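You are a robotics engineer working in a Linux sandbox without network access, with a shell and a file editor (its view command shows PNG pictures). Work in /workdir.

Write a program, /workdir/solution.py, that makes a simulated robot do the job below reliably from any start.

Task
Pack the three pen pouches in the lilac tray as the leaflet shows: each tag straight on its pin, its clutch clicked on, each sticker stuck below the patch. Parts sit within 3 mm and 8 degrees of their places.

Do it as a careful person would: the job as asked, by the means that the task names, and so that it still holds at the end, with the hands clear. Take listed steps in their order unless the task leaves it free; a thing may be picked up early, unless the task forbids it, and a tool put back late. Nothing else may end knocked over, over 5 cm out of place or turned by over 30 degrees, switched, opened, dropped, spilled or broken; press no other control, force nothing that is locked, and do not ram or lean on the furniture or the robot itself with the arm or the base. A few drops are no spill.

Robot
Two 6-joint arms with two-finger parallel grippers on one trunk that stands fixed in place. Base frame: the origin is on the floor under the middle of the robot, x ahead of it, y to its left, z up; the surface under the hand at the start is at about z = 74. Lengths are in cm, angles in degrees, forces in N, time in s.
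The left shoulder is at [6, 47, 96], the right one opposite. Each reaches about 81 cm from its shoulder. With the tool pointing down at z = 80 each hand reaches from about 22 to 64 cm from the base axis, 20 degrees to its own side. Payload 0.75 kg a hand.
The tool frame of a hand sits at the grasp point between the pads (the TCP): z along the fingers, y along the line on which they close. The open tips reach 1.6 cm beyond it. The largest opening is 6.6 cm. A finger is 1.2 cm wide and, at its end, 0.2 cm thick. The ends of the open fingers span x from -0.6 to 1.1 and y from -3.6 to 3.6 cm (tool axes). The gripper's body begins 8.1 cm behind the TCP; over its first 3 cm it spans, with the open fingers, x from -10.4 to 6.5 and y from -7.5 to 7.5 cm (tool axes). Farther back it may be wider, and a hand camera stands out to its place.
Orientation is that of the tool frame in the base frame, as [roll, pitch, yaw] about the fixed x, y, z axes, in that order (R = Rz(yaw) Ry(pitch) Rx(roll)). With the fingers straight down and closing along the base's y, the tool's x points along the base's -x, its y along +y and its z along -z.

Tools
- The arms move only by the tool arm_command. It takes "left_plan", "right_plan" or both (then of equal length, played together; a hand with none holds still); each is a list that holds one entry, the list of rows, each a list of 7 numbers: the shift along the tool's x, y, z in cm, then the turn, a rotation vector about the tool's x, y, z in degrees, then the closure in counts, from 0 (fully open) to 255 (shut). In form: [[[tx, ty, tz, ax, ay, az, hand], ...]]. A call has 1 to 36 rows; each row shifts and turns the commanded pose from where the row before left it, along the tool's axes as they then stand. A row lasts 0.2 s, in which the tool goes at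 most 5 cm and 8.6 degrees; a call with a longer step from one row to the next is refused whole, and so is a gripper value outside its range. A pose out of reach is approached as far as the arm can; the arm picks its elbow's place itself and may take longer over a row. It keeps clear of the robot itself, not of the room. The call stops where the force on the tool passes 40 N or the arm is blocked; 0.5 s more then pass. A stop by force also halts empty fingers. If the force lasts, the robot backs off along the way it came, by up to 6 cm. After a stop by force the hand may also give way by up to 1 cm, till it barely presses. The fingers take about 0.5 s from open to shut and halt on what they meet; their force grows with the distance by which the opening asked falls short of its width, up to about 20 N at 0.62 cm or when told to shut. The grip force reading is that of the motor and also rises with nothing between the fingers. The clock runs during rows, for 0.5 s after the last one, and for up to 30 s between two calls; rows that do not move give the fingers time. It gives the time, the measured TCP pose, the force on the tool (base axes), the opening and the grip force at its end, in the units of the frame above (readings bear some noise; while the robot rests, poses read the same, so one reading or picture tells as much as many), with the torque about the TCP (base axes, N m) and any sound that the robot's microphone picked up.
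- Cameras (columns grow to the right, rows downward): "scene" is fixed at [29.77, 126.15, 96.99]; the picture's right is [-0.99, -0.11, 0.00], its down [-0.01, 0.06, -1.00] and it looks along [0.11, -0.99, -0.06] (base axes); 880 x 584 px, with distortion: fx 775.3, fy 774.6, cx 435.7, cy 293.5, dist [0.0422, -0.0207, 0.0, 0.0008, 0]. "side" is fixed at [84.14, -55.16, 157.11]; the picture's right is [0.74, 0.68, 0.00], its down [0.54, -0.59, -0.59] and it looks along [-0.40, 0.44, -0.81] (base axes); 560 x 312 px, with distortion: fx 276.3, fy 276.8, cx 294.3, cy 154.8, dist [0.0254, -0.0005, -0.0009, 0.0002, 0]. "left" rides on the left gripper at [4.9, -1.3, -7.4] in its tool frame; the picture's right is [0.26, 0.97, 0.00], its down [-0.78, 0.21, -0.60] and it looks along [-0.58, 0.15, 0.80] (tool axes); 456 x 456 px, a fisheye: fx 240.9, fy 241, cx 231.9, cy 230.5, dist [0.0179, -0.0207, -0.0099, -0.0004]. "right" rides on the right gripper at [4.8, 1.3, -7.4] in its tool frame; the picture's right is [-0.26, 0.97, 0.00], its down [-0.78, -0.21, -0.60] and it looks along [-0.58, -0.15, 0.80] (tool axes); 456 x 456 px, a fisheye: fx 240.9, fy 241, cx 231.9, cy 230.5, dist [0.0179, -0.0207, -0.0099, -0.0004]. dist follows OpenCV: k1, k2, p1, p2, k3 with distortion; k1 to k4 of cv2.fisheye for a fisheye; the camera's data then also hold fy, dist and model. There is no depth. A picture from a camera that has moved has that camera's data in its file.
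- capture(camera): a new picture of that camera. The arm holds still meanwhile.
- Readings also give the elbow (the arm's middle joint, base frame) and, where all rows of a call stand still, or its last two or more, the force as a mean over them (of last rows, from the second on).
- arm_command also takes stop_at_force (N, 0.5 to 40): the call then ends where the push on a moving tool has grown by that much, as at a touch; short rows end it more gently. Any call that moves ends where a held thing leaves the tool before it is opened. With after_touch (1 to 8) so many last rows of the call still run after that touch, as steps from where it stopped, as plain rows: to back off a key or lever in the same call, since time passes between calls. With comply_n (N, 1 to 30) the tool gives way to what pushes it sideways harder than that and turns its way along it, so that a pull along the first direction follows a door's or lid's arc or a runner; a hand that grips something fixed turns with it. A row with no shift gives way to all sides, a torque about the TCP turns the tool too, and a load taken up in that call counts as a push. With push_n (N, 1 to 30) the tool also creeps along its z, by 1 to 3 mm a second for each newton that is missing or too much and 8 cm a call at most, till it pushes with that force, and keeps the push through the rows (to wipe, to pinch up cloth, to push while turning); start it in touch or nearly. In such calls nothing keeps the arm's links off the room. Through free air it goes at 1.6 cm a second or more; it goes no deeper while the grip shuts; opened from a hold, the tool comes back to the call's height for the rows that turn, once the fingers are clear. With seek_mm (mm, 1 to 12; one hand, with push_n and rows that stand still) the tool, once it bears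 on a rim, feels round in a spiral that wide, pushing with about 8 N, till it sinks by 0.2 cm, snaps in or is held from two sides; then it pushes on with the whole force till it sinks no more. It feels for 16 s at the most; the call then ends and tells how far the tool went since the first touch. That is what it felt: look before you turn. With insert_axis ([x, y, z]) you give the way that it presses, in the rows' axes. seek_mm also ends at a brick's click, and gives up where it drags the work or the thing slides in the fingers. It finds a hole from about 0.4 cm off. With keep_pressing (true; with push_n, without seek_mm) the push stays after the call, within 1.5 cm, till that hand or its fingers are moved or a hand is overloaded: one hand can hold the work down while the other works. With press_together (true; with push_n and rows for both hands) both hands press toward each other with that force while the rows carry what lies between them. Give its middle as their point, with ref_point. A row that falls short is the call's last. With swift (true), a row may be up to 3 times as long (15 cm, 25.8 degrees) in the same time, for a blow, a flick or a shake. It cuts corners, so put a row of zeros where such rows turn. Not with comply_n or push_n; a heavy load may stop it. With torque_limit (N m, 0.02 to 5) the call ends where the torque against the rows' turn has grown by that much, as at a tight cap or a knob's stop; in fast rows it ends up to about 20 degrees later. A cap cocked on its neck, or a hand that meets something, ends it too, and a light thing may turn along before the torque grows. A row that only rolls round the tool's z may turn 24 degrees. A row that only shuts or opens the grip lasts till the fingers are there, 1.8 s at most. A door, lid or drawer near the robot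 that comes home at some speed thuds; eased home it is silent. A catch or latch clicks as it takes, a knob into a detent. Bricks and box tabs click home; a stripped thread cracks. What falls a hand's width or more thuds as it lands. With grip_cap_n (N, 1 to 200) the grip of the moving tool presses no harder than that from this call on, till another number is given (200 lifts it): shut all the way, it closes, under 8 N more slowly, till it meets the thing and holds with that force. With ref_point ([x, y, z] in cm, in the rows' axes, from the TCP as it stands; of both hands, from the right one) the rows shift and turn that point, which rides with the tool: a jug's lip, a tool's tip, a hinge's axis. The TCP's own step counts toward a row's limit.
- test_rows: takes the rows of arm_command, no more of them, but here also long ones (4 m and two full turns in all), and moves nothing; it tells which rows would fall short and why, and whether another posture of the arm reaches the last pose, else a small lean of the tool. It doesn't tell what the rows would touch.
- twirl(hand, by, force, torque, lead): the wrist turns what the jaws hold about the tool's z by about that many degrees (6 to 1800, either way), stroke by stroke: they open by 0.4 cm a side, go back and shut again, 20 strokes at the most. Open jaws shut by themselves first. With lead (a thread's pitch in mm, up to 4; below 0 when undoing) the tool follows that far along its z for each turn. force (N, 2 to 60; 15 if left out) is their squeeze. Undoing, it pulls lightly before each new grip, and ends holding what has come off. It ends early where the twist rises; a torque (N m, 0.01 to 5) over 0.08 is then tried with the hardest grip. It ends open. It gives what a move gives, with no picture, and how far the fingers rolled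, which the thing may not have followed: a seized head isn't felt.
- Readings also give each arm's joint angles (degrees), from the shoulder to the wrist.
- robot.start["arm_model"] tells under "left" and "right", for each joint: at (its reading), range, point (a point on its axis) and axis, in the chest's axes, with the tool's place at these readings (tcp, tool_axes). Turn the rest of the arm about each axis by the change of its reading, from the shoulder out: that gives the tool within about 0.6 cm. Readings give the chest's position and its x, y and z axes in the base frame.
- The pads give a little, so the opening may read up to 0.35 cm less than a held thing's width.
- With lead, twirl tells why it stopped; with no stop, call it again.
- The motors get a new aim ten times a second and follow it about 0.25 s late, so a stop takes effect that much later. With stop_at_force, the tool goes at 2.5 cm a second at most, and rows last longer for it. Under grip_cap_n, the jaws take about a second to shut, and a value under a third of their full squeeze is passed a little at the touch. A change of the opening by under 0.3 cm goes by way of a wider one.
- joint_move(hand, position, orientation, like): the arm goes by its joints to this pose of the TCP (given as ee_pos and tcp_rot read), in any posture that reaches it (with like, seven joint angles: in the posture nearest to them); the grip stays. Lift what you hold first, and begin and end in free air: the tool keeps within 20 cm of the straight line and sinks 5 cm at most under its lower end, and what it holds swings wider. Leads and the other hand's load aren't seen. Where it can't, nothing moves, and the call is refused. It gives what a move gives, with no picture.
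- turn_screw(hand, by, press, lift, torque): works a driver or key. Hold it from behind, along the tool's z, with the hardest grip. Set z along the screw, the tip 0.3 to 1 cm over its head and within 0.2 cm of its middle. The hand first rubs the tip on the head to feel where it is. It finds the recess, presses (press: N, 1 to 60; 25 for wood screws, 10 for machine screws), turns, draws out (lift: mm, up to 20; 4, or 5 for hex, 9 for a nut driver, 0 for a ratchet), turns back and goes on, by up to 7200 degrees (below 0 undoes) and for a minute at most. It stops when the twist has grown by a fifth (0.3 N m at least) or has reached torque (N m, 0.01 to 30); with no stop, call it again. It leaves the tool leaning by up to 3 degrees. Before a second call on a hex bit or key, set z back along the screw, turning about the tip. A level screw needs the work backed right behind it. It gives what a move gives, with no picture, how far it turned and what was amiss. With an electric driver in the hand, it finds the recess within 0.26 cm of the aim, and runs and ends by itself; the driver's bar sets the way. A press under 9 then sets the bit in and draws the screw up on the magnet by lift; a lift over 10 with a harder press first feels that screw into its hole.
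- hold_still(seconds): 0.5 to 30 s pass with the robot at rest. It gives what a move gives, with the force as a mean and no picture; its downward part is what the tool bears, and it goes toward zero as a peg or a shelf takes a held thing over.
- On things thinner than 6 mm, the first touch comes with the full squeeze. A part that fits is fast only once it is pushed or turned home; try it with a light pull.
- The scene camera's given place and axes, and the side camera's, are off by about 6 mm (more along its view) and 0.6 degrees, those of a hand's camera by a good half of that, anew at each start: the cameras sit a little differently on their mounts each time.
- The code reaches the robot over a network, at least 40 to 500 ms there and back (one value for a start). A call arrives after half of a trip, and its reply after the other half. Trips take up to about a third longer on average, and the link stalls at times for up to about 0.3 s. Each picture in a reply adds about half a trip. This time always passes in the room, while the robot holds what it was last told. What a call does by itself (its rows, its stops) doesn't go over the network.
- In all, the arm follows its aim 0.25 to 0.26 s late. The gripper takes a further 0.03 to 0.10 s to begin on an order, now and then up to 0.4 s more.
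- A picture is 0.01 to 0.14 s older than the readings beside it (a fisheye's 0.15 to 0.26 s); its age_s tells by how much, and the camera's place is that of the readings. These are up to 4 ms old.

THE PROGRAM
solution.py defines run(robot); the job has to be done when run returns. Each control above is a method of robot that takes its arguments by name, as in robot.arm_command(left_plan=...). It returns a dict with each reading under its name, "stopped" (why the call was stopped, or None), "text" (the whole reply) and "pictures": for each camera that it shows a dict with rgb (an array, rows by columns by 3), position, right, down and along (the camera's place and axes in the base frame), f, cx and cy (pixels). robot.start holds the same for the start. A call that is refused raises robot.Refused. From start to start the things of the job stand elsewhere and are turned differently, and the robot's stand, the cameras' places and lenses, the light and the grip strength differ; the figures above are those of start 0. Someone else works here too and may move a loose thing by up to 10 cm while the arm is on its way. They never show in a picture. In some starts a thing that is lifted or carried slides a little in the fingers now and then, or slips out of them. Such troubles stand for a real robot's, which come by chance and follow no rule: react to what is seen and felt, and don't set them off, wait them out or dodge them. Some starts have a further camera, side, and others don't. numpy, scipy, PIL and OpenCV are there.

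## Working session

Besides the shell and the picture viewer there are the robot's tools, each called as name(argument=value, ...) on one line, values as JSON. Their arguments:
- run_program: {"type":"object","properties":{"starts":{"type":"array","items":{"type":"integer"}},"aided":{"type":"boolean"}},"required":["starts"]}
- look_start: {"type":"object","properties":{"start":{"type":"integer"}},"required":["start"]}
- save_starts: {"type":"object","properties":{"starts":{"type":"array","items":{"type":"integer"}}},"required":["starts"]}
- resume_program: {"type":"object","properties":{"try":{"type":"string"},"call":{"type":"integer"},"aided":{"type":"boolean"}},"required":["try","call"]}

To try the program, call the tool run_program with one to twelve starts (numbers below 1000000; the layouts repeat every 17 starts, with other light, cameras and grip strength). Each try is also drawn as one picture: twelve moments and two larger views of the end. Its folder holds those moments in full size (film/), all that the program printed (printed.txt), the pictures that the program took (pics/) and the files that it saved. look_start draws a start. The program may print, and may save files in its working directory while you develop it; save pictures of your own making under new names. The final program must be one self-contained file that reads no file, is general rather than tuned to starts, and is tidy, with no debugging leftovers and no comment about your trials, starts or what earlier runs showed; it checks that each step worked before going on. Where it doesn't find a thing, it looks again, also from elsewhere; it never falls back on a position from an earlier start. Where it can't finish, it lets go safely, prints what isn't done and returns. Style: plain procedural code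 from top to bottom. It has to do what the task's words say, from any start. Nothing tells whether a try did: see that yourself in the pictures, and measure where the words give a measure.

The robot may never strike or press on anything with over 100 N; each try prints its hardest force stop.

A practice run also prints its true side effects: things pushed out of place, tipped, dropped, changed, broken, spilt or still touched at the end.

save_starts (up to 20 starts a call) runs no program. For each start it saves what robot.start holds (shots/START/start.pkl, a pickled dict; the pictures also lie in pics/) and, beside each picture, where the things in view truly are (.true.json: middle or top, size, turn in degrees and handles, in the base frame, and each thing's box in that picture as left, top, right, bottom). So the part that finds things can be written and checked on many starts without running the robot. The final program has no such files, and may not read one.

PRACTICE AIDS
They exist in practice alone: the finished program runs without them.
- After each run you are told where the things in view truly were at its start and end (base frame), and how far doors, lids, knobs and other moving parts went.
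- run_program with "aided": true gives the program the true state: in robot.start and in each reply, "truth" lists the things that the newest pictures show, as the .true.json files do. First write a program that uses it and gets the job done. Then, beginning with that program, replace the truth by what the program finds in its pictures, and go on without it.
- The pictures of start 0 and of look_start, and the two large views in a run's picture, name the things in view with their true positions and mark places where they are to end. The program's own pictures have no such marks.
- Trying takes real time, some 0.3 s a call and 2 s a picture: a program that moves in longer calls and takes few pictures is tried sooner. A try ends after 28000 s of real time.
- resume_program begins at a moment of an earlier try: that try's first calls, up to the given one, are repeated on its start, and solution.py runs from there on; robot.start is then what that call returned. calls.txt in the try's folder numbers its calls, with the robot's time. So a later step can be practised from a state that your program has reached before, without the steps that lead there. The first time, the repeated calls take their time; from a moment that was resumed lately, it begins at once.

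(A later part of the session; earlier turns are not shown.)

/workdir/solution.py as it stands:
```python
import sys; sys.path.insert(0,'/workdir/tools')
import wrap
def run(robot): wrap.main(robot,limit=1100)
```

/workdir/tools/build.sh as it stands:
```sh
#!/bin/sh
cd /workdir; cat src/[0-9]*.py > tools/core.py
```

```bash
cd /workdir; cat src/75_scene.py src/80_plan.py
```

```text
# ---------------------------------------------------------------- what is known to lie where

def new_job(robot):
    arms = {hand: new_arm(robot, hand) for hand in HANDS}
    return SimpleNamespace(arms=arms, working=arms["left"], tray=np.eye(4), rails=[], things=[], hint=ORIGIN, searches=0,
                           mishaps=[], before_leaflet=[ORIGIN[:2]])


def things_of(job, kind):
    return [thing for thing in job.things if thing.kind is kind]


def others(job, thing):
    return [each for each in job.things if each is not thing]


def placed(job, kind, colour):
    """The thing of this kind that has been seen in its place on or as the pouch of this colour, or None."""
    return next((thing for thing in things_of(job, kind) if thing.home == colour), None)


def goal_of(job, kind, colour):
    if kind is POUCH:
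        return job.tray @ frame((0, POCKETS[colour], POCKET_FLOOR + POUCH_HEIGHT))
    return placed(job, POUCH, colour).pose @ MOUNTS[kind.name]


def is_over_tray(job, pose):
    return (np.abs(apply(inverse(job.tray), pose[:3, 3])[:2]) < TRAY_HALF).all()


def settled(pose):
    """A measured pose, made level where it nearly is."""
    return level(pose[:3, 3], yaw_of(pose)) if tilt_of(pose) < 5 * DEG else pose


def forget(job, thing, place):
    job.things, job.hint = others(job, thing), place


def grounded(job, view, pose):
    """A flat thing's pose; where it seems to lie a little under the ground, it is moved up along the line of sight."""
    ground = heights(blocks_of(job, []), pose[:3, 3]) + TAG_THICKNESS
    if not 0 < ground - pose[2, 3] < 0.8:
        return pose
    return frame(on_level(view, project(view, pose[:3, 3]), ground), pose[:3, :3])


def note_things(job, view):
    """Add what a picture shows to what is known; a nearer sight replaces a farther one."""
    for kind, pose in spot_things(job, view):
        distance = np.linalg.norm(pose[:3, 3] - view.pose[:3, 3])
        thing = next((each for each in job.things if (each.kind is kind or each.kind in DISCS and kind in DISCS)
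                      and apart(each.pose, pose) < (2 if kind is CLUTCH else 3.3)), None)
        if thing is None:
            thing = SimpleNamespace(home=None, distance=np.inf, failures=0)
            job.things.append(thing)
        if distance < thing.distance and not thing.home:
            thing.kind, thing.pose, thing.distance = kind, settled(grounded(job, view, pose)), distance
            thing.colour = colour_of(view, pose) if kind is POUCH else None
            note_rail(job, thing)
            job.before_leaflet.append(pose[:2, 3])


def all_known(job, kind):
    things = things_of(job, kind)
    return len({thing.colour for thing in things} if kind is POUCH else things) >= len(POCKETS)


def search(job, kinds):
    """Look over the table, starting where something was last missed, till all things of these kinds are known.

    Each search looks from other angles than the one before.
    """
    places = [np.array([x, y, BOARD]) for x in (-8, 10) for y in (-40, -22, 0, 22, 40)]
    swing, job.searches = (0, 25, -25)[job.searches % 3], job.searches + 1
    place = np.r_[np.clip(job.hint[:2], *WORK_AREA), BOARD]
    if POUCH not in kinds:
        note_things(job, look_at(job, place, 7, -swing))
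    while not all(all_known(job, kind) for kind in kinds):
        note_things(job, look_at(job, place, 13, swing))
        if not places:
            break
        place = places.pop(int(np.argmin([np.linalg.norm(each - job.hint) + np.linalg.norm(each - place) for each in places])))


def look_closely(job, kind):
    """Measure each loose thing of a kind anew from near by."""
    for thing in things_of(job, kind):
        pose = None if thing.home else kind.see(job, look_at(job, thing.pose[:3, 3], 5), thing.pose)
        if pose is not None:
            thing.pose, thing.distance = settled(pose), 0


def look_at_side(job, pouch):
    """Find out which face of a fallen pouch is its top: the one in view bears the patch or it doesn't."""
    for swing in (0, 30, -30):
        view, pouch.distance = look_at(job, pouch.pose[:3, 3], 7, swing, pouch.pose), np.inf
        note_things(job, view)
        if not is_fallen(pouch.pose):
            return
        pose = fit_fallen_pouch(view, pouch.pose)
        for face in () if pose is None else (pose, pose @ TURNED_OVER):
            if facing(face, view.pose[:3, 3]) > 0.5 and len(top_colours(view, face)[1]) > 200:
                pouch.pose = face if bears_patch(view, face) else face @ TURNED_OVER
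                return
    forget(job, pouch, pouch.pose[:3, 3])


def is_on_rail(job, thing):
    """The tags and the stickers start out on narrow rails, with their rims free on both sides."""
    return (thing.kind in DISCS and abs(thing.pose[2, 3] - RAIL) < 0.7 and thing.pose[2, 2] > 0.99
            and not is_over_tray(job, thing.pose))


def note_rail(job, thing):
    if is_on_rail(job, thing):
        rail = level((*thing.pose[:2, 3], RAIL))
        job.rails = [each for each in job.rails if apart(inverse(each.into), rail) > 3.3]
        job.rails.append(block(rail, (3.5, 1.3 if thing.kind is TAG else 1.0)))


def shift_tray(job, move):
    job.tray = move @ job.tray
    for thing in job.things:
        if thing.home:
            thing.pose = move @ thing.pose


def sight_tray(job, view):
    """Measure the tray anew, as it may have been moved; False if it isn't made out.

    Its rows of holes also fit a hole or two off, so those fits are compared.
    """
    view = altered(view, clear=view.clear.copy())
    for pouch in things_of(job, POUCH):
        mask_out(view, apply(pouch.pose, POUCH_HULL))
    spread, reaches = [0.5, 0.5, 0.1, 0.003, 0.003, 0.03], (5, 3, 2)
    fit = fit_outline(view, view.grey, job.tray, TRAY_EDGES, spread, reaches)
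    rivals = [fit_outline(view, view.grey, fit.pose @ frame((slip, 0, 0)), TRAY_EDGES, spread, reaches) for slip in TRAY_SLIPS]
    rival = max(rivals, key=lambda each: each.good.sum())
    if rival.good.sum() > 1.12 * fit.good.sum() + 3:
        fit = rival
    if fit.share < 0.7 or fit.good.sum() < 30:
        guess = search_tray(view, job.tray[:3, 3], 12)
        fit = None if guess is None else fit_tray(view, guess)
    if fit:
        shift_tray(job, settled(fit.pose) @ inverse(job.tray))
    return bool(fit)


def sight_pouch(job, view, pouch):
    """Measure a packed pouch anew by its patch, if need be after its tray; False if the patch isn't made out."""
    pose = fit_patch(view, pouch.pose)
    if pose is None:
        pose = fit_patch(view, pouch.pose, 3.0)
    if pose is None and sight_tray(job, view):
        pose = fit_patch(view, pouch.pose)
    if pose is None:
        return False
    if apart(pose, pouch.pose) > 0.8:
        shift_tray(job, settled(pose) @ inverse(pouch.pose))
    move = settled(pose) @ inverse(pouch.pose)
    for thing in job.things:
        if thing.home == pouch.home:
            thing.pose = move @ thing.pose
    return True


# ---------------------------------------------------------------- planning

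HAND_OVER = 4.0                       # the cost of putting a thing down on its way, to take it anew


def variants(kind, poses):
    """The poses in which a thing would look the same."""
    return poses[..., None, :, :] @ np.array([level(ORIGIN, turn * DEG) for turn in kind.turns])


def holding_costs(job, kind, poses):
    """What it costs to hold a thing in each of these poses, with each grip and each arm."""
    up = np.einsum("...k,gkj->...gj", poses[..., 2, :3], kind.grips[:, :3, :3])
    pitch = np.arctan2(-up[..., 0], -up[..., 2]) / DEG
    usable = np.nonzero((-39 < pitch) & (pitch < (70 if kind is BLANK else 47)) & (np.abs(up[..., 1]) < kind.roll))
    tips = poses[usable[:-1]] @ kind.grips[usable[-1]]
    costs = np.full((*pitch.shape, len(job.arms)), np.inf)
    leaning = ((pitch[usable] - 8) / 40) ** 2 + (up[..., 1][usable] / 0.2) ** 2
    costs[usable] = np.transpose([strain(arm, tips) + leaning for arm in job.arms.values()])
    return costs + kind.grip_costs[:, None] / 2


def crowding(job, thing, pose, grip, putting):
    """A cost for holding a thing in this pose among the others; endless where the hand doesn't fit."""
    points = apply(pose @ grip, np.vstack([finger_points(gap) for gap in (thing.kind.opening, thing.kind.gap)]))
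    above, fingers = (clearance(blocks_of(job, others(job, thing)), points + (0, 0, lift)) for lift in (0.55, 0))
    body = body_clearance(job, blocks_of(job, others(job, thing) + [altered(thing, pose=pose)]), pose @ grip)
    squeeze = max(0, -above, 0 if putting else -0.15 - fingers)
    if squeeze > 0.35 or body < -0.3:
        return np.inf
    return 2 * max(0, 0.7 - above) + 100 * squeeze + max(0, 2.5 - body) / 2 + 40 * max(0, 0.6 - body)


def misgivings(job, tip):
    """For each arm, a cost for a pose like those in which it has failed before."""
    return np.array([sum(3.0 for failed, pose in job.mishaps
                         if failed is arm and apart(pose, tip) < 3 and np.linalg.norm(turn_between(pose, tip)) < 14 * DEG)
                     for arm in job.arms.values()])


def cheapest_way(taking, putting, tolls):
    """The cheapest chain from site 0 of taking to site 0 of putting: its cost, and each leg's sites, grip and arm."""
    to_go = np.r_[0, np.full(len(tolls), np.inf)]
    for _ in range(4):
        onward = putting + to_go[:, None, None]
        totals = taking + onward.min(axis=0)
        to_go[1:] = totals[1:].min(axis=(1, 2)) + tolls
    legs, site = [], 0
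    while np.isfinite(totals[0].min()) and (site or not legs):
        grip, arm = np.unravel_index(np.argmin(totals[site]), totals.shape[1:])
        legs.append((site, np.argmin(onward[:, grip, arm]), grip, arm))
        site = legs[-1][1]
    return totals[0].min(), legs


def plan(job, thing, goal, stages=()):
    """The first move of the cheapest way to take a thing to a goal.

    Each stage is a pose in which the thing may be let go on the way and the pose in which it then lies.
    Only the holds of the best way so far are checked for room, till that way stays the best.
    """
    kind = thing.kind
    sites = np.array([[thing.pose] + [rest for _, rest in stages], [goal] + [end for end, _ in stages]])
    poses = variants(kind, sites)
    costs = holding_costs(job, kind, poses)
    best, checked = costs.min(axis=2), set()
    tolls = np.array([HAND_OVER + (apart(thing.pose, end) + apart(end, goal)) / 50 for end, _ in stages])
    for _ in range(500):
        cost, legs = cheapest_way(*best, tolls)
        if not legs:
            break
        holds = [(putting, site, np.argmin(costs[putting, site, :, grip, arm]), grip)
                 for *ends, grip, arm in legs for putting, site in enumerate(ends)]
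        if checked.issuperset(holds):
            _, site, grip, arm = legs[0]
            return SimpleNamespace(thing=thing, arm=job.arms[HANDS[arm]], grip=kind.grips[grip], cost=cost, direct=site == 0,
                                   start=poses[holds[0][:3]], end=poses[holds[1][:3]],
                                   rest=sites[0, site] if site else poses[holds[1][:3]])
        for hold in set(holds) - checked:
            pose, grip = poses[hold[:3]], kind.grips[hold[3]]
            costs[hold] += crowding(job, thing, pose, grip, hold[0]) + misgivings(job, pose @ grip)
            best[hold[:2]] = costs[hold[:2]].min(axis=0)
            checked.add(hold)
    return None


def free_spots(job, thing, half, yaws, spacing=2.5):
    """Level poses on the bare table or board with room for a rectangle."""
    blocks, spots = blocks_of(job, others(job, thing)), []
    places = lattice(15, 45, spacing).reshape(-1, 3) - (0.7, 0, 0)
    for yaw in yaws:
        points = places[:, None] + lattice(*half, 0.7).reshape(-1, 3) @ about_z(yaw * DEG).T
        ground = heights(blocks, points)
        free = ((np.ptp(ground, axis=1) < 0.05) & (ground[:, 0] < BOARD + 0.05)
                & (points[..., 0].min(axis=1) > WORK_AREA[0, 0]) & (points[..., 0].max(axis=1) < LEAFLET_FOOT - 2))
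        spots += [level((x, y, z), yaw * DEG) for (x, y, _), z in zip(places[free], ground[free, 0])]
    return spots


def is_vacant(job, thing, pose, half, floor):
    return heights(blocks_of(job, others(job, thing)), apply(pose, lattice(*half, 0.7))).max() < floor + 0.3


def is_free_pocket(job, pouch, pose):
    return is_vacant(job, pouch, pose, (7.7, 2.1), POCKET_FLOOR)


def pouch_stages(job, pouch):
    """A pouch can wait in a free pocket, either way round, or on a bare spot.

    One that has fallen over is let go half righted over a bare spot.
    """
    bare = [raised(spot, POUCH_HEIGHT) for spot in free_spots(job, pouch, (9.1, 3.5), range(0, 360, 30))]
    if is_fallen(pouch.pose):
        return [(rest @ frame((0, -side * 1.2, -2.3), about_x(side * 45 * DEG)) @ frame((0, side * 1.9, 2.5)), rest)
                for rest, side in product(bare, (1, -1))]
    pockets = [goal_of(job, POUCH, colour) @ level(ORIGIN, yaw) for colour in POCKETS for yaw in (0, np.pi)]
    return [(pose, pose) for pose in [pocket for pocket in pockets if is_free_pocket(job, pouch, pocket)] + bare]


def tag_stages(job, tag):
    """A tag can wait on a free rail, on a bare spot, or on a packed pouch with two leaves' tips reaching over its sides.

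    One that has been found leaning may be let go leaning over a bare spot, and falls flat.
    """
    spots = [inverse(rail.into) @ level(ORIGIN, yaw) for rail in job.rails for yaw in (0, np.pi)]
    spots += [pouch.pose @ level((STICKER_AT, 0, 0), (diagonal + turn) * DEG) for pouch in things_of(job, POUCH) if pouch.home
              for diagonal, turn in product(TAG_DIAGONALS, (-12, 0, 12))]
    spots = [spot for spot in spots if is_vacant(job, tag, spot, (2.8, 2.8), spot[2, 3])]
    bare = free_spots(job, tag, (4.2, 4.2), range(0, 360, 45), 5)
    stages = [(raised(spot, TAG_THICKNESS),) * 2 for spot in spots + bare]
    if tilt_of(tag.pose) > 15 * DEG:
        stages += [(spot @ frame((0, 0, 1.4), about_x(roll * DEG)), raised(spot, TAG_THICKNESS))
                   for spot in bare for roll in (30, -30)]
    return stages


def clutch_stages(job, clutch):
    """A clutch can wait on a bare spot.  Let go 20 degrees short of lying or of standing, it falls the rest of the way."""
    stages = [(raised(spot, -FOOT[2]),) * 2 for spot in free_spots(job, clutch, (2.1, 2.1), [0])]
    if tilt_of(clutch.pose) > 45 * DEG:
        lifts = {tilt: -apply(clutch_pose(ORIGIN, tilt * DEG), CLUTCH_HULL)[:, 2].min() for tilt in (0, 20, 90, 110, 180)}
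        ways = [((180, 180), 0)] + list(product(((110, 90), (90, 90), (20, 0)), range(0, 360, 45)))
        for spot, (tilts, yaw) in product(free_spots(job, clutch, (2.8, 2.8), [0], 5), ways):
            stages.append([clutch_pose(raised(spot, lifts[tilt])[:3, 3], tilt * DEG, yaw * DEG) for tilt in tilts])
    return stages


def sticker_stages(job, sticker):
    """Only a sticker that has left its liner already may wait on a bare spot."""
    spots = [] if is_on_rail(job, sticker) else free_spots(job, sticker, (3.5, 3.5), range(0, 360, 90), 5)
    return [(raised(spot, STICKER_THICKNESS),) * 2 for spot in spots]


def plan_for(job, thing, colour):
    goal = goal_of(job, thing.kind, colour)
    if thing.kind is POUCH and (thing.colour not in (colour, None) or not is_free_pocket(job, thing, goal)):
        return None
    move = plan(job, thing, goal)
    stages = {"pouch": pouch_stages, "tag": tag_stages, "clutch": clutch_stages, "sticker": sticker_stages}[thing.kind.name]
    if move is None or move.cost > HAND_OVER + 2:
        move = plan(job, thing, goal, stages(job, thing))
    return move and altered(move, colour=colour if move.direct else None)


def open_places(job, kind):
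    """The colours that are ready for a thing of this kind, those farthest from where such things lie first."""
    needs = {"pouch": [], "tag": [POUCH], "clutch": [POUCH, TAG], "sticker": [POUCH]}[kind.name]
    colours = [colour for colour in POCKETS
               if not placed(job, kind, colour) and all(placed(job, need, colour) for need in needs)]
    loose = [thing.pose for thing in things_of(job, kind) if not thing.home]
    return sorted(colours, key=lambda colour: -sum(apart(pose, goal_of(job, kind, colour)) for pose in loose))


def next_move(job, kind):
    """The best move for a kind of thing; what lies on the tray or has to be reached across it goes first."""
    loose = [thing for thing in things_of(job, kind) if not thing.home and thing.failures < 5]
    awkward = [thing for thing in loose if thing.pose[0, 3] > -TRAY_HALF[0] and abs(thing.pose[1, 3]) < TRAY_HALF[1] + 3]
    for things, colour in product((awkward, loose), open_places(job, kind)):
        moves = [move for move in (plan_for(job, thing, colour) for thing in things) if move]
        if moves:
            return min(moves, key=lambda move: move.cost + 2 * move.thing.failures)
    return None
```

```bash
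cd /workdir; cat src/85_handle.py
```

```text
# ---------------------------------------------------------------- picking and placing

PATCH_MARKS = oblong(PATCH_AT, 0, 0, 2.1, 2.1, 0.1)[::6]
# Where the clutch is aimed, try after try, from where the pin seems to be: along and across the camera's view.
PIN_SEARCH = 0.09 * np.array([(0, 0, 0), (-1, 0, 0), (1, 0, 0), (-2, 0, 0), (2, 0, 0), (0, 1, 0), (0, -1, 0),
                              (-1, 1, 0), (1, -1, 0), (-1, -1, 0), (1, 1, 0), (0, 0, 0)])


def holds(arm, kind):
    return kind.width[0] < arm.opening < kind.width[1]


def finger_room(job, thing, tip):
    """How far fingers that hold a thing at this pose stay from all else; below nought they would touch first."""
    return clearance(blocks_of(job, others(job, thing)), apply(tip, finger_points(thing.kind.gap + 0.1)))


def find_again(job, move):
    """Look at a thing from close above its grip; True if it lies as planned."""
    arm, thing, kind = move.arm, move.thing, move.thing.kind
    for lift in (3, 6.5):
        travel(job, arm, viewpoint(job, arm, move.start @ move.grip, apply(thing.pose, kind.hull), lift))
        view = look(arm)
        pose = kind.see(job, view, thing.pose)
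        if pose is not None:
            break
    else:
        job.mishaps.append((arm, move.start @ move.grip))
        forget(job, thing, thing.pose[:3, 3])
        note_things(job, view)
        return False
    planned, colour = move.start, thing.colour
    thing.pose, thing.distance = settled(pose), 0
    thing.colour = colour_of(view, pose) if kind is POUCH else None
    note_rail(job, thing)
    move.start = min(variants(kind, thing.pose), key=lambda each: np.linalg.norm(turn_between(planned, each)))
    return (thing.colour == colour and apart(move.start, planned) < 1.5 and abs(move.start - planned)[2, 3] < 0.8
            and np.linalg.norm(turn_between(planned, move.start)) < 14 * DEG)


def reach_down(job, move, tip):
    """Lower the open fingers round a thing; True if they stand at the depth of its grip.

    A thin thing that lies flat is taken with the fingertips resting on the ground beside it.
    """
    arm, kind, depth = move.arm, move.thing.kind, tip[2, 3]
    if not (travel(job, arm, raised(tip, 2.6))
            and home_in(arm, tip[:3, 3] + (0, 0, 1.0), tolerance=0.2 if kind is POUCH else 0.12)):
        return False
    if kind is BLANK or kind in DISCS and finger_room(altered(job, rails=[]), move.thing, raised(tip, -0.3)) < 0:
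        sink_to(arm, depth - 0.4, push=1.5, step=0.22)
    elif kind is STICKER:
        sink_to(arm, depth, step=0.3, within=0.1, still=6)
    else:
        sink_to(arm, depth + 0.05, step=0.5)
    return place_of(arm)[2] < depth + 0.3


def clear_of_rail(tag, tip):
    """A grip on a tag, turned a little where the fingers' corners would pinch the rail under it as well."""
    slant = wrapped(2 * np.arctan2(-tip[0, 1], tip[1, 1])) / 2
    excess = np.clip(slant - np.clip(slant, -48.5 * DEG, 48.5 * DEG), -7 * DEG, 7 * DEG)
    return level(tag.pose[:3, 3], -excess) @ frame(-tag.pose[:3, 3]) @ tip


def pick(job, move):
    """Take a thing up; the answer is its pose in the fingertips' frame, or None.  What feels heavy is set down again."""
    arm, thing, kind = move.arm, move.thing, move.thing.kind
    if arm.closure != closure_for(kind.opening):
        set_fingers(arm, kind.opening)
    if not find_again(job, move):
        return None
    tip = move.start @ move.grip
    if kind is TAG and is_on_rail(job, thing):
        tip = clear_of_rail(thing, tip)
    if reach_down(job, move, tip):
        for squeeze in (7, 20) if kind is TAG else (20,):
            set_fingers(arm, 0, squeeze)
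    held = frame(apply(inverse(tip_pose(arm)), tip[:3, 3]) * (1, 0, 1)) @ inverse(move.grip)
    if arm.closure == 255 and holds(arm, kind):
        if rise(arm, 2.5) and holds(arm, kind) and arm.force[2] > -12:
            job.things = others(job, thing)
            return held
        sink_to(arm, tip[2, 3] + 0.3, push=3)
    thing.failures += 1
    job.mishaps.append((arm, tip))
    let_go(arm, kind.opening)
    return None


def let_go(arm, opening):
    arm.load = []
    set_fingers(arm, opening)
    rise(arm, 2.5)


def see_held(job, view, kind, held):
    """A held thing's pose in the fingertips' frame, as the picture shows it; a small tilt is taken for noise."""
    tip = view.pose @ view.tips
    if kind is CLUTCH:
        fit = fit_clutch(view, tip @ held, [0.3, 0.3, 0.08, 0.02, 0.02, 0])
        pose = fit.pose if fit.share > 0.5 else None
    else:
        pose = see_pouch(job, view, tip @ held, [0]) if kind is POUCH else kind.see(job, view, tip @ held)
    if pose is None:
        return held
    seen = inverse(tip) @ pose
    change = inverse(held) @ seen
    if tilt_of(change) > (6 if kind is POUCH else 4) * DEG:
        return seen
    if kind is not POUCH or abs(yaw_of(change)) > 3 * DEG:
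        held = held @ level(ORIGIN, yaw_of(change))
    return shifted(held, apply(seen, kind.lead) - apply(held, kind.lead))


def lies_true(job, move, held, goal):
    """Whether a new picture shows the held thing level and right over its goal."""
    kind, view = move.thing.kind, look(move.arm)
    pose = inverse(goal) @ view.pose @ view.tips @ see_held(job, view, kind, held)
    shift = apply(pose, kind.lead) - kind.lead
    return np.hypot(*shift[:2]) < 0.2 and tilt_of(pose) < 12 * DEG and abs(yaw_of(pose)) < 6 * DEG


def click_on(arm, foot, seat):
    """Feel a clutch onto the pin's tip and push it home; True once it has clicked."""
    arm.heard = ""
    sink_to(arm, seat[2] + 1.0, foot, push=2.5, step=0.3)
    sink_to(arm, seat[2] + 0.35, foot, push=2.5, step=0.2)
    for _ in range(10 if place_of(arm, foot)[2] < seat[2] + 0.55 else 0):
        if "snap" in arm.heard or arm.force[2] > arm.drag + 9:
            break
        slide(arm, (0, 0, -0.25))
    return "snap" in arm.heard


def lower(job, move, held, goal, attempt):
    """Bring a held thing down onto its goal; True once it is there."""
    arm, thing, kind = move.arm, move.thing, move.thing.kind
    if kind is STICKER:
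        goal = shifted(goal, arm.meant[:, 2] * (-0.25, -0.25, 0))      # leaning fingers skid ahead as they press
    lead, target = apply(held, kind.lead), apply(goal, kind.lead)
    if kind is CLUTCH and move.colour:
        target += about_z(yaw_of(camera_pose(arm)[:, [2]])) @ PIN_SEARCH[attempt]
    if not home_in(arm, target + (0, 0, kind.hover), lead, kind.tolerance if move.colour else 0.12):
        return False
    if kind is CLUTCH and move.colour:
        return click_on(arm, lead, target)
    rest = target[2] + max(0, -finger_room(job, thing, goal @ inverse(held)))
    sink_to(arm, rest + (0.3 if kind is STICKER else 0), lead, push=3, step=0.4)
    if move.colour and kind is not POUCH and not lies_true(job, move, held, goal):
        return False
    if kind is STICKER:
        sink_to(arm, rest - 0.3, lead, push=4, step=0.2)
    return place_of(arm, lead)[2] < rest + 0.4


def deliver(job, move, held):
    """Carry a held thing to the move's end and set it down; True if it got there.

    An end in the tray is aimed at only once the tray or the pouch has been seen from near by.
    """
    arm, thing, kind, goal = move.arm, move.thing, move.thing.kind, move.end
    pouch = placed(job, POUCH, move.colour) if move.colour and kind is not POUCH else None
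    in_tray = bool(pouch) or kind is POUCH and is_over_tray(job, goal)
    tip = goal @ move.grip
    for attempt in range(len(PIN_SEARCH) if pouch and kind is CLUTCH else 4):
        for extra in (0, 2, 6, 12, 1, 4):
            marks = apply(pouch.pose, PATCH_MARKS) if pouch else apply(goal, lattice(3, 3, 3)).reshape(-1, 3)
            arm.load = [apply(held, kind.hull)]
            travel(job, arm, viewpoint(job, arm, tip, marks, kind.hover + 1.2 + extra))
            if not holds(arm, kind):
                return False
            view, before = look(arm), pouch.pose if pouch else job.tray
            held = see_held(job, view, kind, held)
            mask_out(view, apply(view.pose @ view.tips @ held, kind.hull))
            seen = not in_tray or (sight_pouch(job, view, pouch) if pouch else sight_tray(job, view))
            moved = (pouch.pose if pouch else job.tray) @ inverse(before)
            goal, tip = moved @ goal, moved @ tip
            if seen and extra < 10:
                break
        else:
            return False
        tip = goal @ inverse(held)
        if not (np.isfinite(strain(arm, tip)) and body_clearance(job, blocks_of(job, job.things), tip) > 0.3):
            tip = goal @ move.grip
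        thing.pose = goal
        if travel(job, arm, raised(tip, kind.hover + 1.7)) and holds(arm, kind) and lower(job, move, held, goal, attempt):
            return True
        if not holds(arm, kind):
            return False
        rise(arm, 2)
    return False


def press_down(arm, sticker):
    """Press a sticker's middle with the shut fingertips."""
    set_fingers(arm, 0)
    corner = finger_corners(0)[0, 0] * (1, 0, 1)
    corner = corner[np.argmin((corner @ arm.meant.T)[:, 2])] * (abs(arm.meant[2, 0]) > 0.05)
    if home_in(arm, sticker.pose[:3, 3] + (0, 0, 0.8), corner, 0.35):
        sink_to(arm, sticker.pose[2, 3] - 0.8, corner, push=5, step=0.35)
    rise(arm, 2.5)
    set_fingers(arm, STICKER.opening)


def carry_out(job, move):
    """Pick a thing up and put it where the move ends, or else back where it lay."""
    arm, thing, kind = move.arm, move.thing, move.thing.kind
    held = pick(job, move)
    if held is None:
        return
    done = deliver(job, move, held)
    if not done and holds(arm, kind):
        thing.failures += 1
        job.mishaps.append((arm, move.end @ move.grip))
        move = altered(move, end=move.start, rest=move.start, colour=None)
        done = deliver(job, move, held)
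    if not done and holds(arm, kind):
        sink_to(arm, TABLE, push=3)
    lost_at, arm.heard = place_of(arm), ""
    let_go(arm, kind.release)
    if not done:
        return forget(job, thing, lost_at)
    thing.pose = thing.pose @ inverse(move.end) @ move.rest
    job.things.append(thing)
    if move.colour and kind is CLUTCH:
        thing.home = None if "pop" in arm.heard else move.colour
    elif move.colour:
        if kind is STICKER:
            press_down(arm, thing)
        check(job, thing, move.colour, arm)
    thing.failures += bool(move.colour and not thing.home)


def turn_over(job, blank):
    """Let a blank go over a bare spot, turned a little past standing on edge, so that it falls face up."""
    spots = free_spots(job, blank, (4.2, 4.2), range(0, 360, 45), 5)
    moves = [move for move in (plan(job, blank, spot @ frame((1.5, 0, 4.6), about_y(-104 * DEG))) for spot in spots) if move]
    if moves:
        carry_out(job, altered(min(moves, key=lambda move: move.cost), colour=None))
    forget(job, blank, blank.pose[:3, 3])


# ---------------------------------------------------------------- checking

def is_in_place(thing, miss):
    """Whether a thing that lies like this from its goal may stay; a tag on its pin can be turned straight later."""
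    kind = thing.kind
    shift = apply(miss, kind.lead) - kind.lead
    reach = 0.29 if kind is POUCH or thing.failures > 1 else 0.25 if thing.home or kind is TAG else 0.22
    return (tilt_of(miss) < 8 * DEG and abs(yaw_of(miss)) < (16 if kind is TAG else 6.5) * DEG
            and np.hypot(*shift[:2]) < reach and abs(shift[2]) < 0.4)


def check(job, thing, colour, arm=None):
    """Look whether a thing is in its place, from near where an arm stands and then from elsewhere."""
    kind, pouch = thing.kind, placed(job, POUCH, colour)
    clutch = placed(job, CLUTCH, colour) if kind is TAG else None
    marks = np.vstack([apply(thing.pose, kind.hull), apply((pouch or thing).pose, PATCH_MARKS)])
    for swing in (None, 0, 30, -30)[arm is None:]:
        if swing is None:
            travel(job, arm, viewpoint(job, arm, frame(place_of(arm), arm.meant), marks, 0.5))
        view = look(arm) if swing is None else look_at(job, marks.mean(axis=0), 5, swing)
        seen = sight_tray(job, view) if kind is POUCH else sight_pouch(job, view, pouch)
        if clutch:
            mask_out(view, apply(clutch.pose, CLUTCH_HULL))
        pose = kind.see(job, view, thing.pose)
        if pose is not None and seen:
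            break
    if pose is not None:
        thing.pose = settled(pose)
        thing.home = colour if clutch or seen and is_in_place(thing, inverse(goal_of(job, kind, colour)) @ pose) else None
    elif not clutch:
        forget(job, thing, thing.pose[:3, 3])


def is_askew(job, tag):
    return bool(tag.home) and abs(yaw_of(inverse(goal_of(job, TAG, tag.home)) @ tag.pose)) > 5.5 * DEG


def straighten(job, tag):
    """Pinch a pouch at its tag's rear leaves: the tag is barely narrower than the pouch, so this turns it straight."""
    pouch = placed(job, POUCH, tag.home)
    costs = holding_costs(job, PINCH, pouch.pose[None])[0]
    grip, hand = np.unravel_index(np.argmin(costs), costs.shape)
    arm, grip = job.arms[HANDS[hand]], PINCH.grips[grip]
    set_fingers(arm, FULL_OPENING)
    travel(job, arm, viewpoint(job, arm, pouch.pose @ grip, apply(pouch.pose, PATCH_MARKS), 3))
    if sight_pouch(job, look(arm), pouch):
        tip = pouch.pose @ grip
        if (travel(job, arm, raised(tip, 2.8)) and home_in(arm, tip[:3, 3] + (0, 0, 1.2), tolerance=0.1)
                and sink_to(arm, tip[2, 3], push=3, step=0.4)):
            set_fingers(arm, 0, 7)
        let_go(arm, FULL_OPENING)
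    check(job, tag, tag.home, arm)


def review(job, kinds):
    """Look once more at the placed things of these kinds, and turn tags straight that have swivelled."""
    for kind, colour in product(kinds, POCKETS):
        if placed(job, kind, colour):
            check(job, placed(job, kind, colour), colour)
    for tag in things_of(job, TAG) * 3:
        if is_askew(job, tag):
            straighten(job, tag)


def do_step(job, kind):
    """Put all things of one kind in their places; where no move is found, look more closely, then at everything afresh."""
    stuck = 0
    for _ in range(40):
        if not open_places(job, kind) or stuck > 4:
            break
        if not all_known(job, kind):
            search(job, [kind])
        elif stuck > 1:
            job.things = [thing for thing in job.things if thing.home]
            search(job, KINDS)
        if stuck:
            look_closely(job, kind)
        for pouch in things_of(job, POUCH):
            if kind is POUCH and is_fallen(pouch.pose):
                look_at_side(job, pouch)
        for blank in things_of(job, BLANK):
            turn_over(job, blank)
        move = next_move(job, kind)
        stuck = 0 if move else stuck + 1
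        if move:
            carry_out(job, move)


def pack(job):
    """Follow the leaflet: pouches, tags, clutches, stickers."""
    if not (find_tray(job) and all(calibrate(job, arm) for arm in job.arms.values())):
        return print("The tray wasn't made out.")
    job.hint = np.array([0, 25, 0])
    search(job, KINDS)
    for kind, reviewed in ((POUCH, []), (TAG, []), (CLUTCH, [TAG]), (STICKER, [TAG, STICKER])):
        do_step(job, kind)
        review(job, reviewed)
    if open_places(job, STICKER):
        do_step(job, STICKER)
        review(job, [TAG])


def withdraw(job):
    """Set down what is still held, and take the hand well clear."""
    arm = job.working
    if arm and arm.load:
        sink_to(arm, TABLE, push=3)
        let_go(arm, FULL_OPENING)
    if arm:
        park(job, arm)


def run(robot):
    job = new_job(robot)
    try:
        pack(job)
    except (robot.Refused, RuntimeError) as trouble:
        print("The work had to stop:", trouble)
    with suppress(robot.Refused, RuntimeError):
        withdraw(job)
    for kind, colour in product(KINDS, POCKETS):
        if not placed(job, kind, colour):
            print(f"Not done: the {colour} pouch" + ("" if kind is POUCH else f"'s {kind.name}") + " isn't in its place.")
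    for tag in things_of(job, TAG):
        if is_askew(job, tag):
            print(f"Not done: the {tag.home} pouch's tag isn't quite straight.")
```

```bash
cd /workdir; sh tools/build.sh; cp tools/core.py solution.py; cp solution.py solution_070.py; rm -rf src_070; cp -r src src_070; python -m pyflakes solution.py 2>&1 | head; python -c "import ast;ast.parse(open('solution.py').read())"; grep -n "truth\|open(\|import " solution.py; awk 'length>128' solution.py | wc -l
```

```text
python3.13: No module named pyflakes
8:from contextlib import suppress
9:from itertools import product
10:from types import SimpleNamespace
12:import cv2
13:import numpy as np
14:from scipy.optimize import least_squares
15:from scipy.spatial.transform import Rotation
0
```

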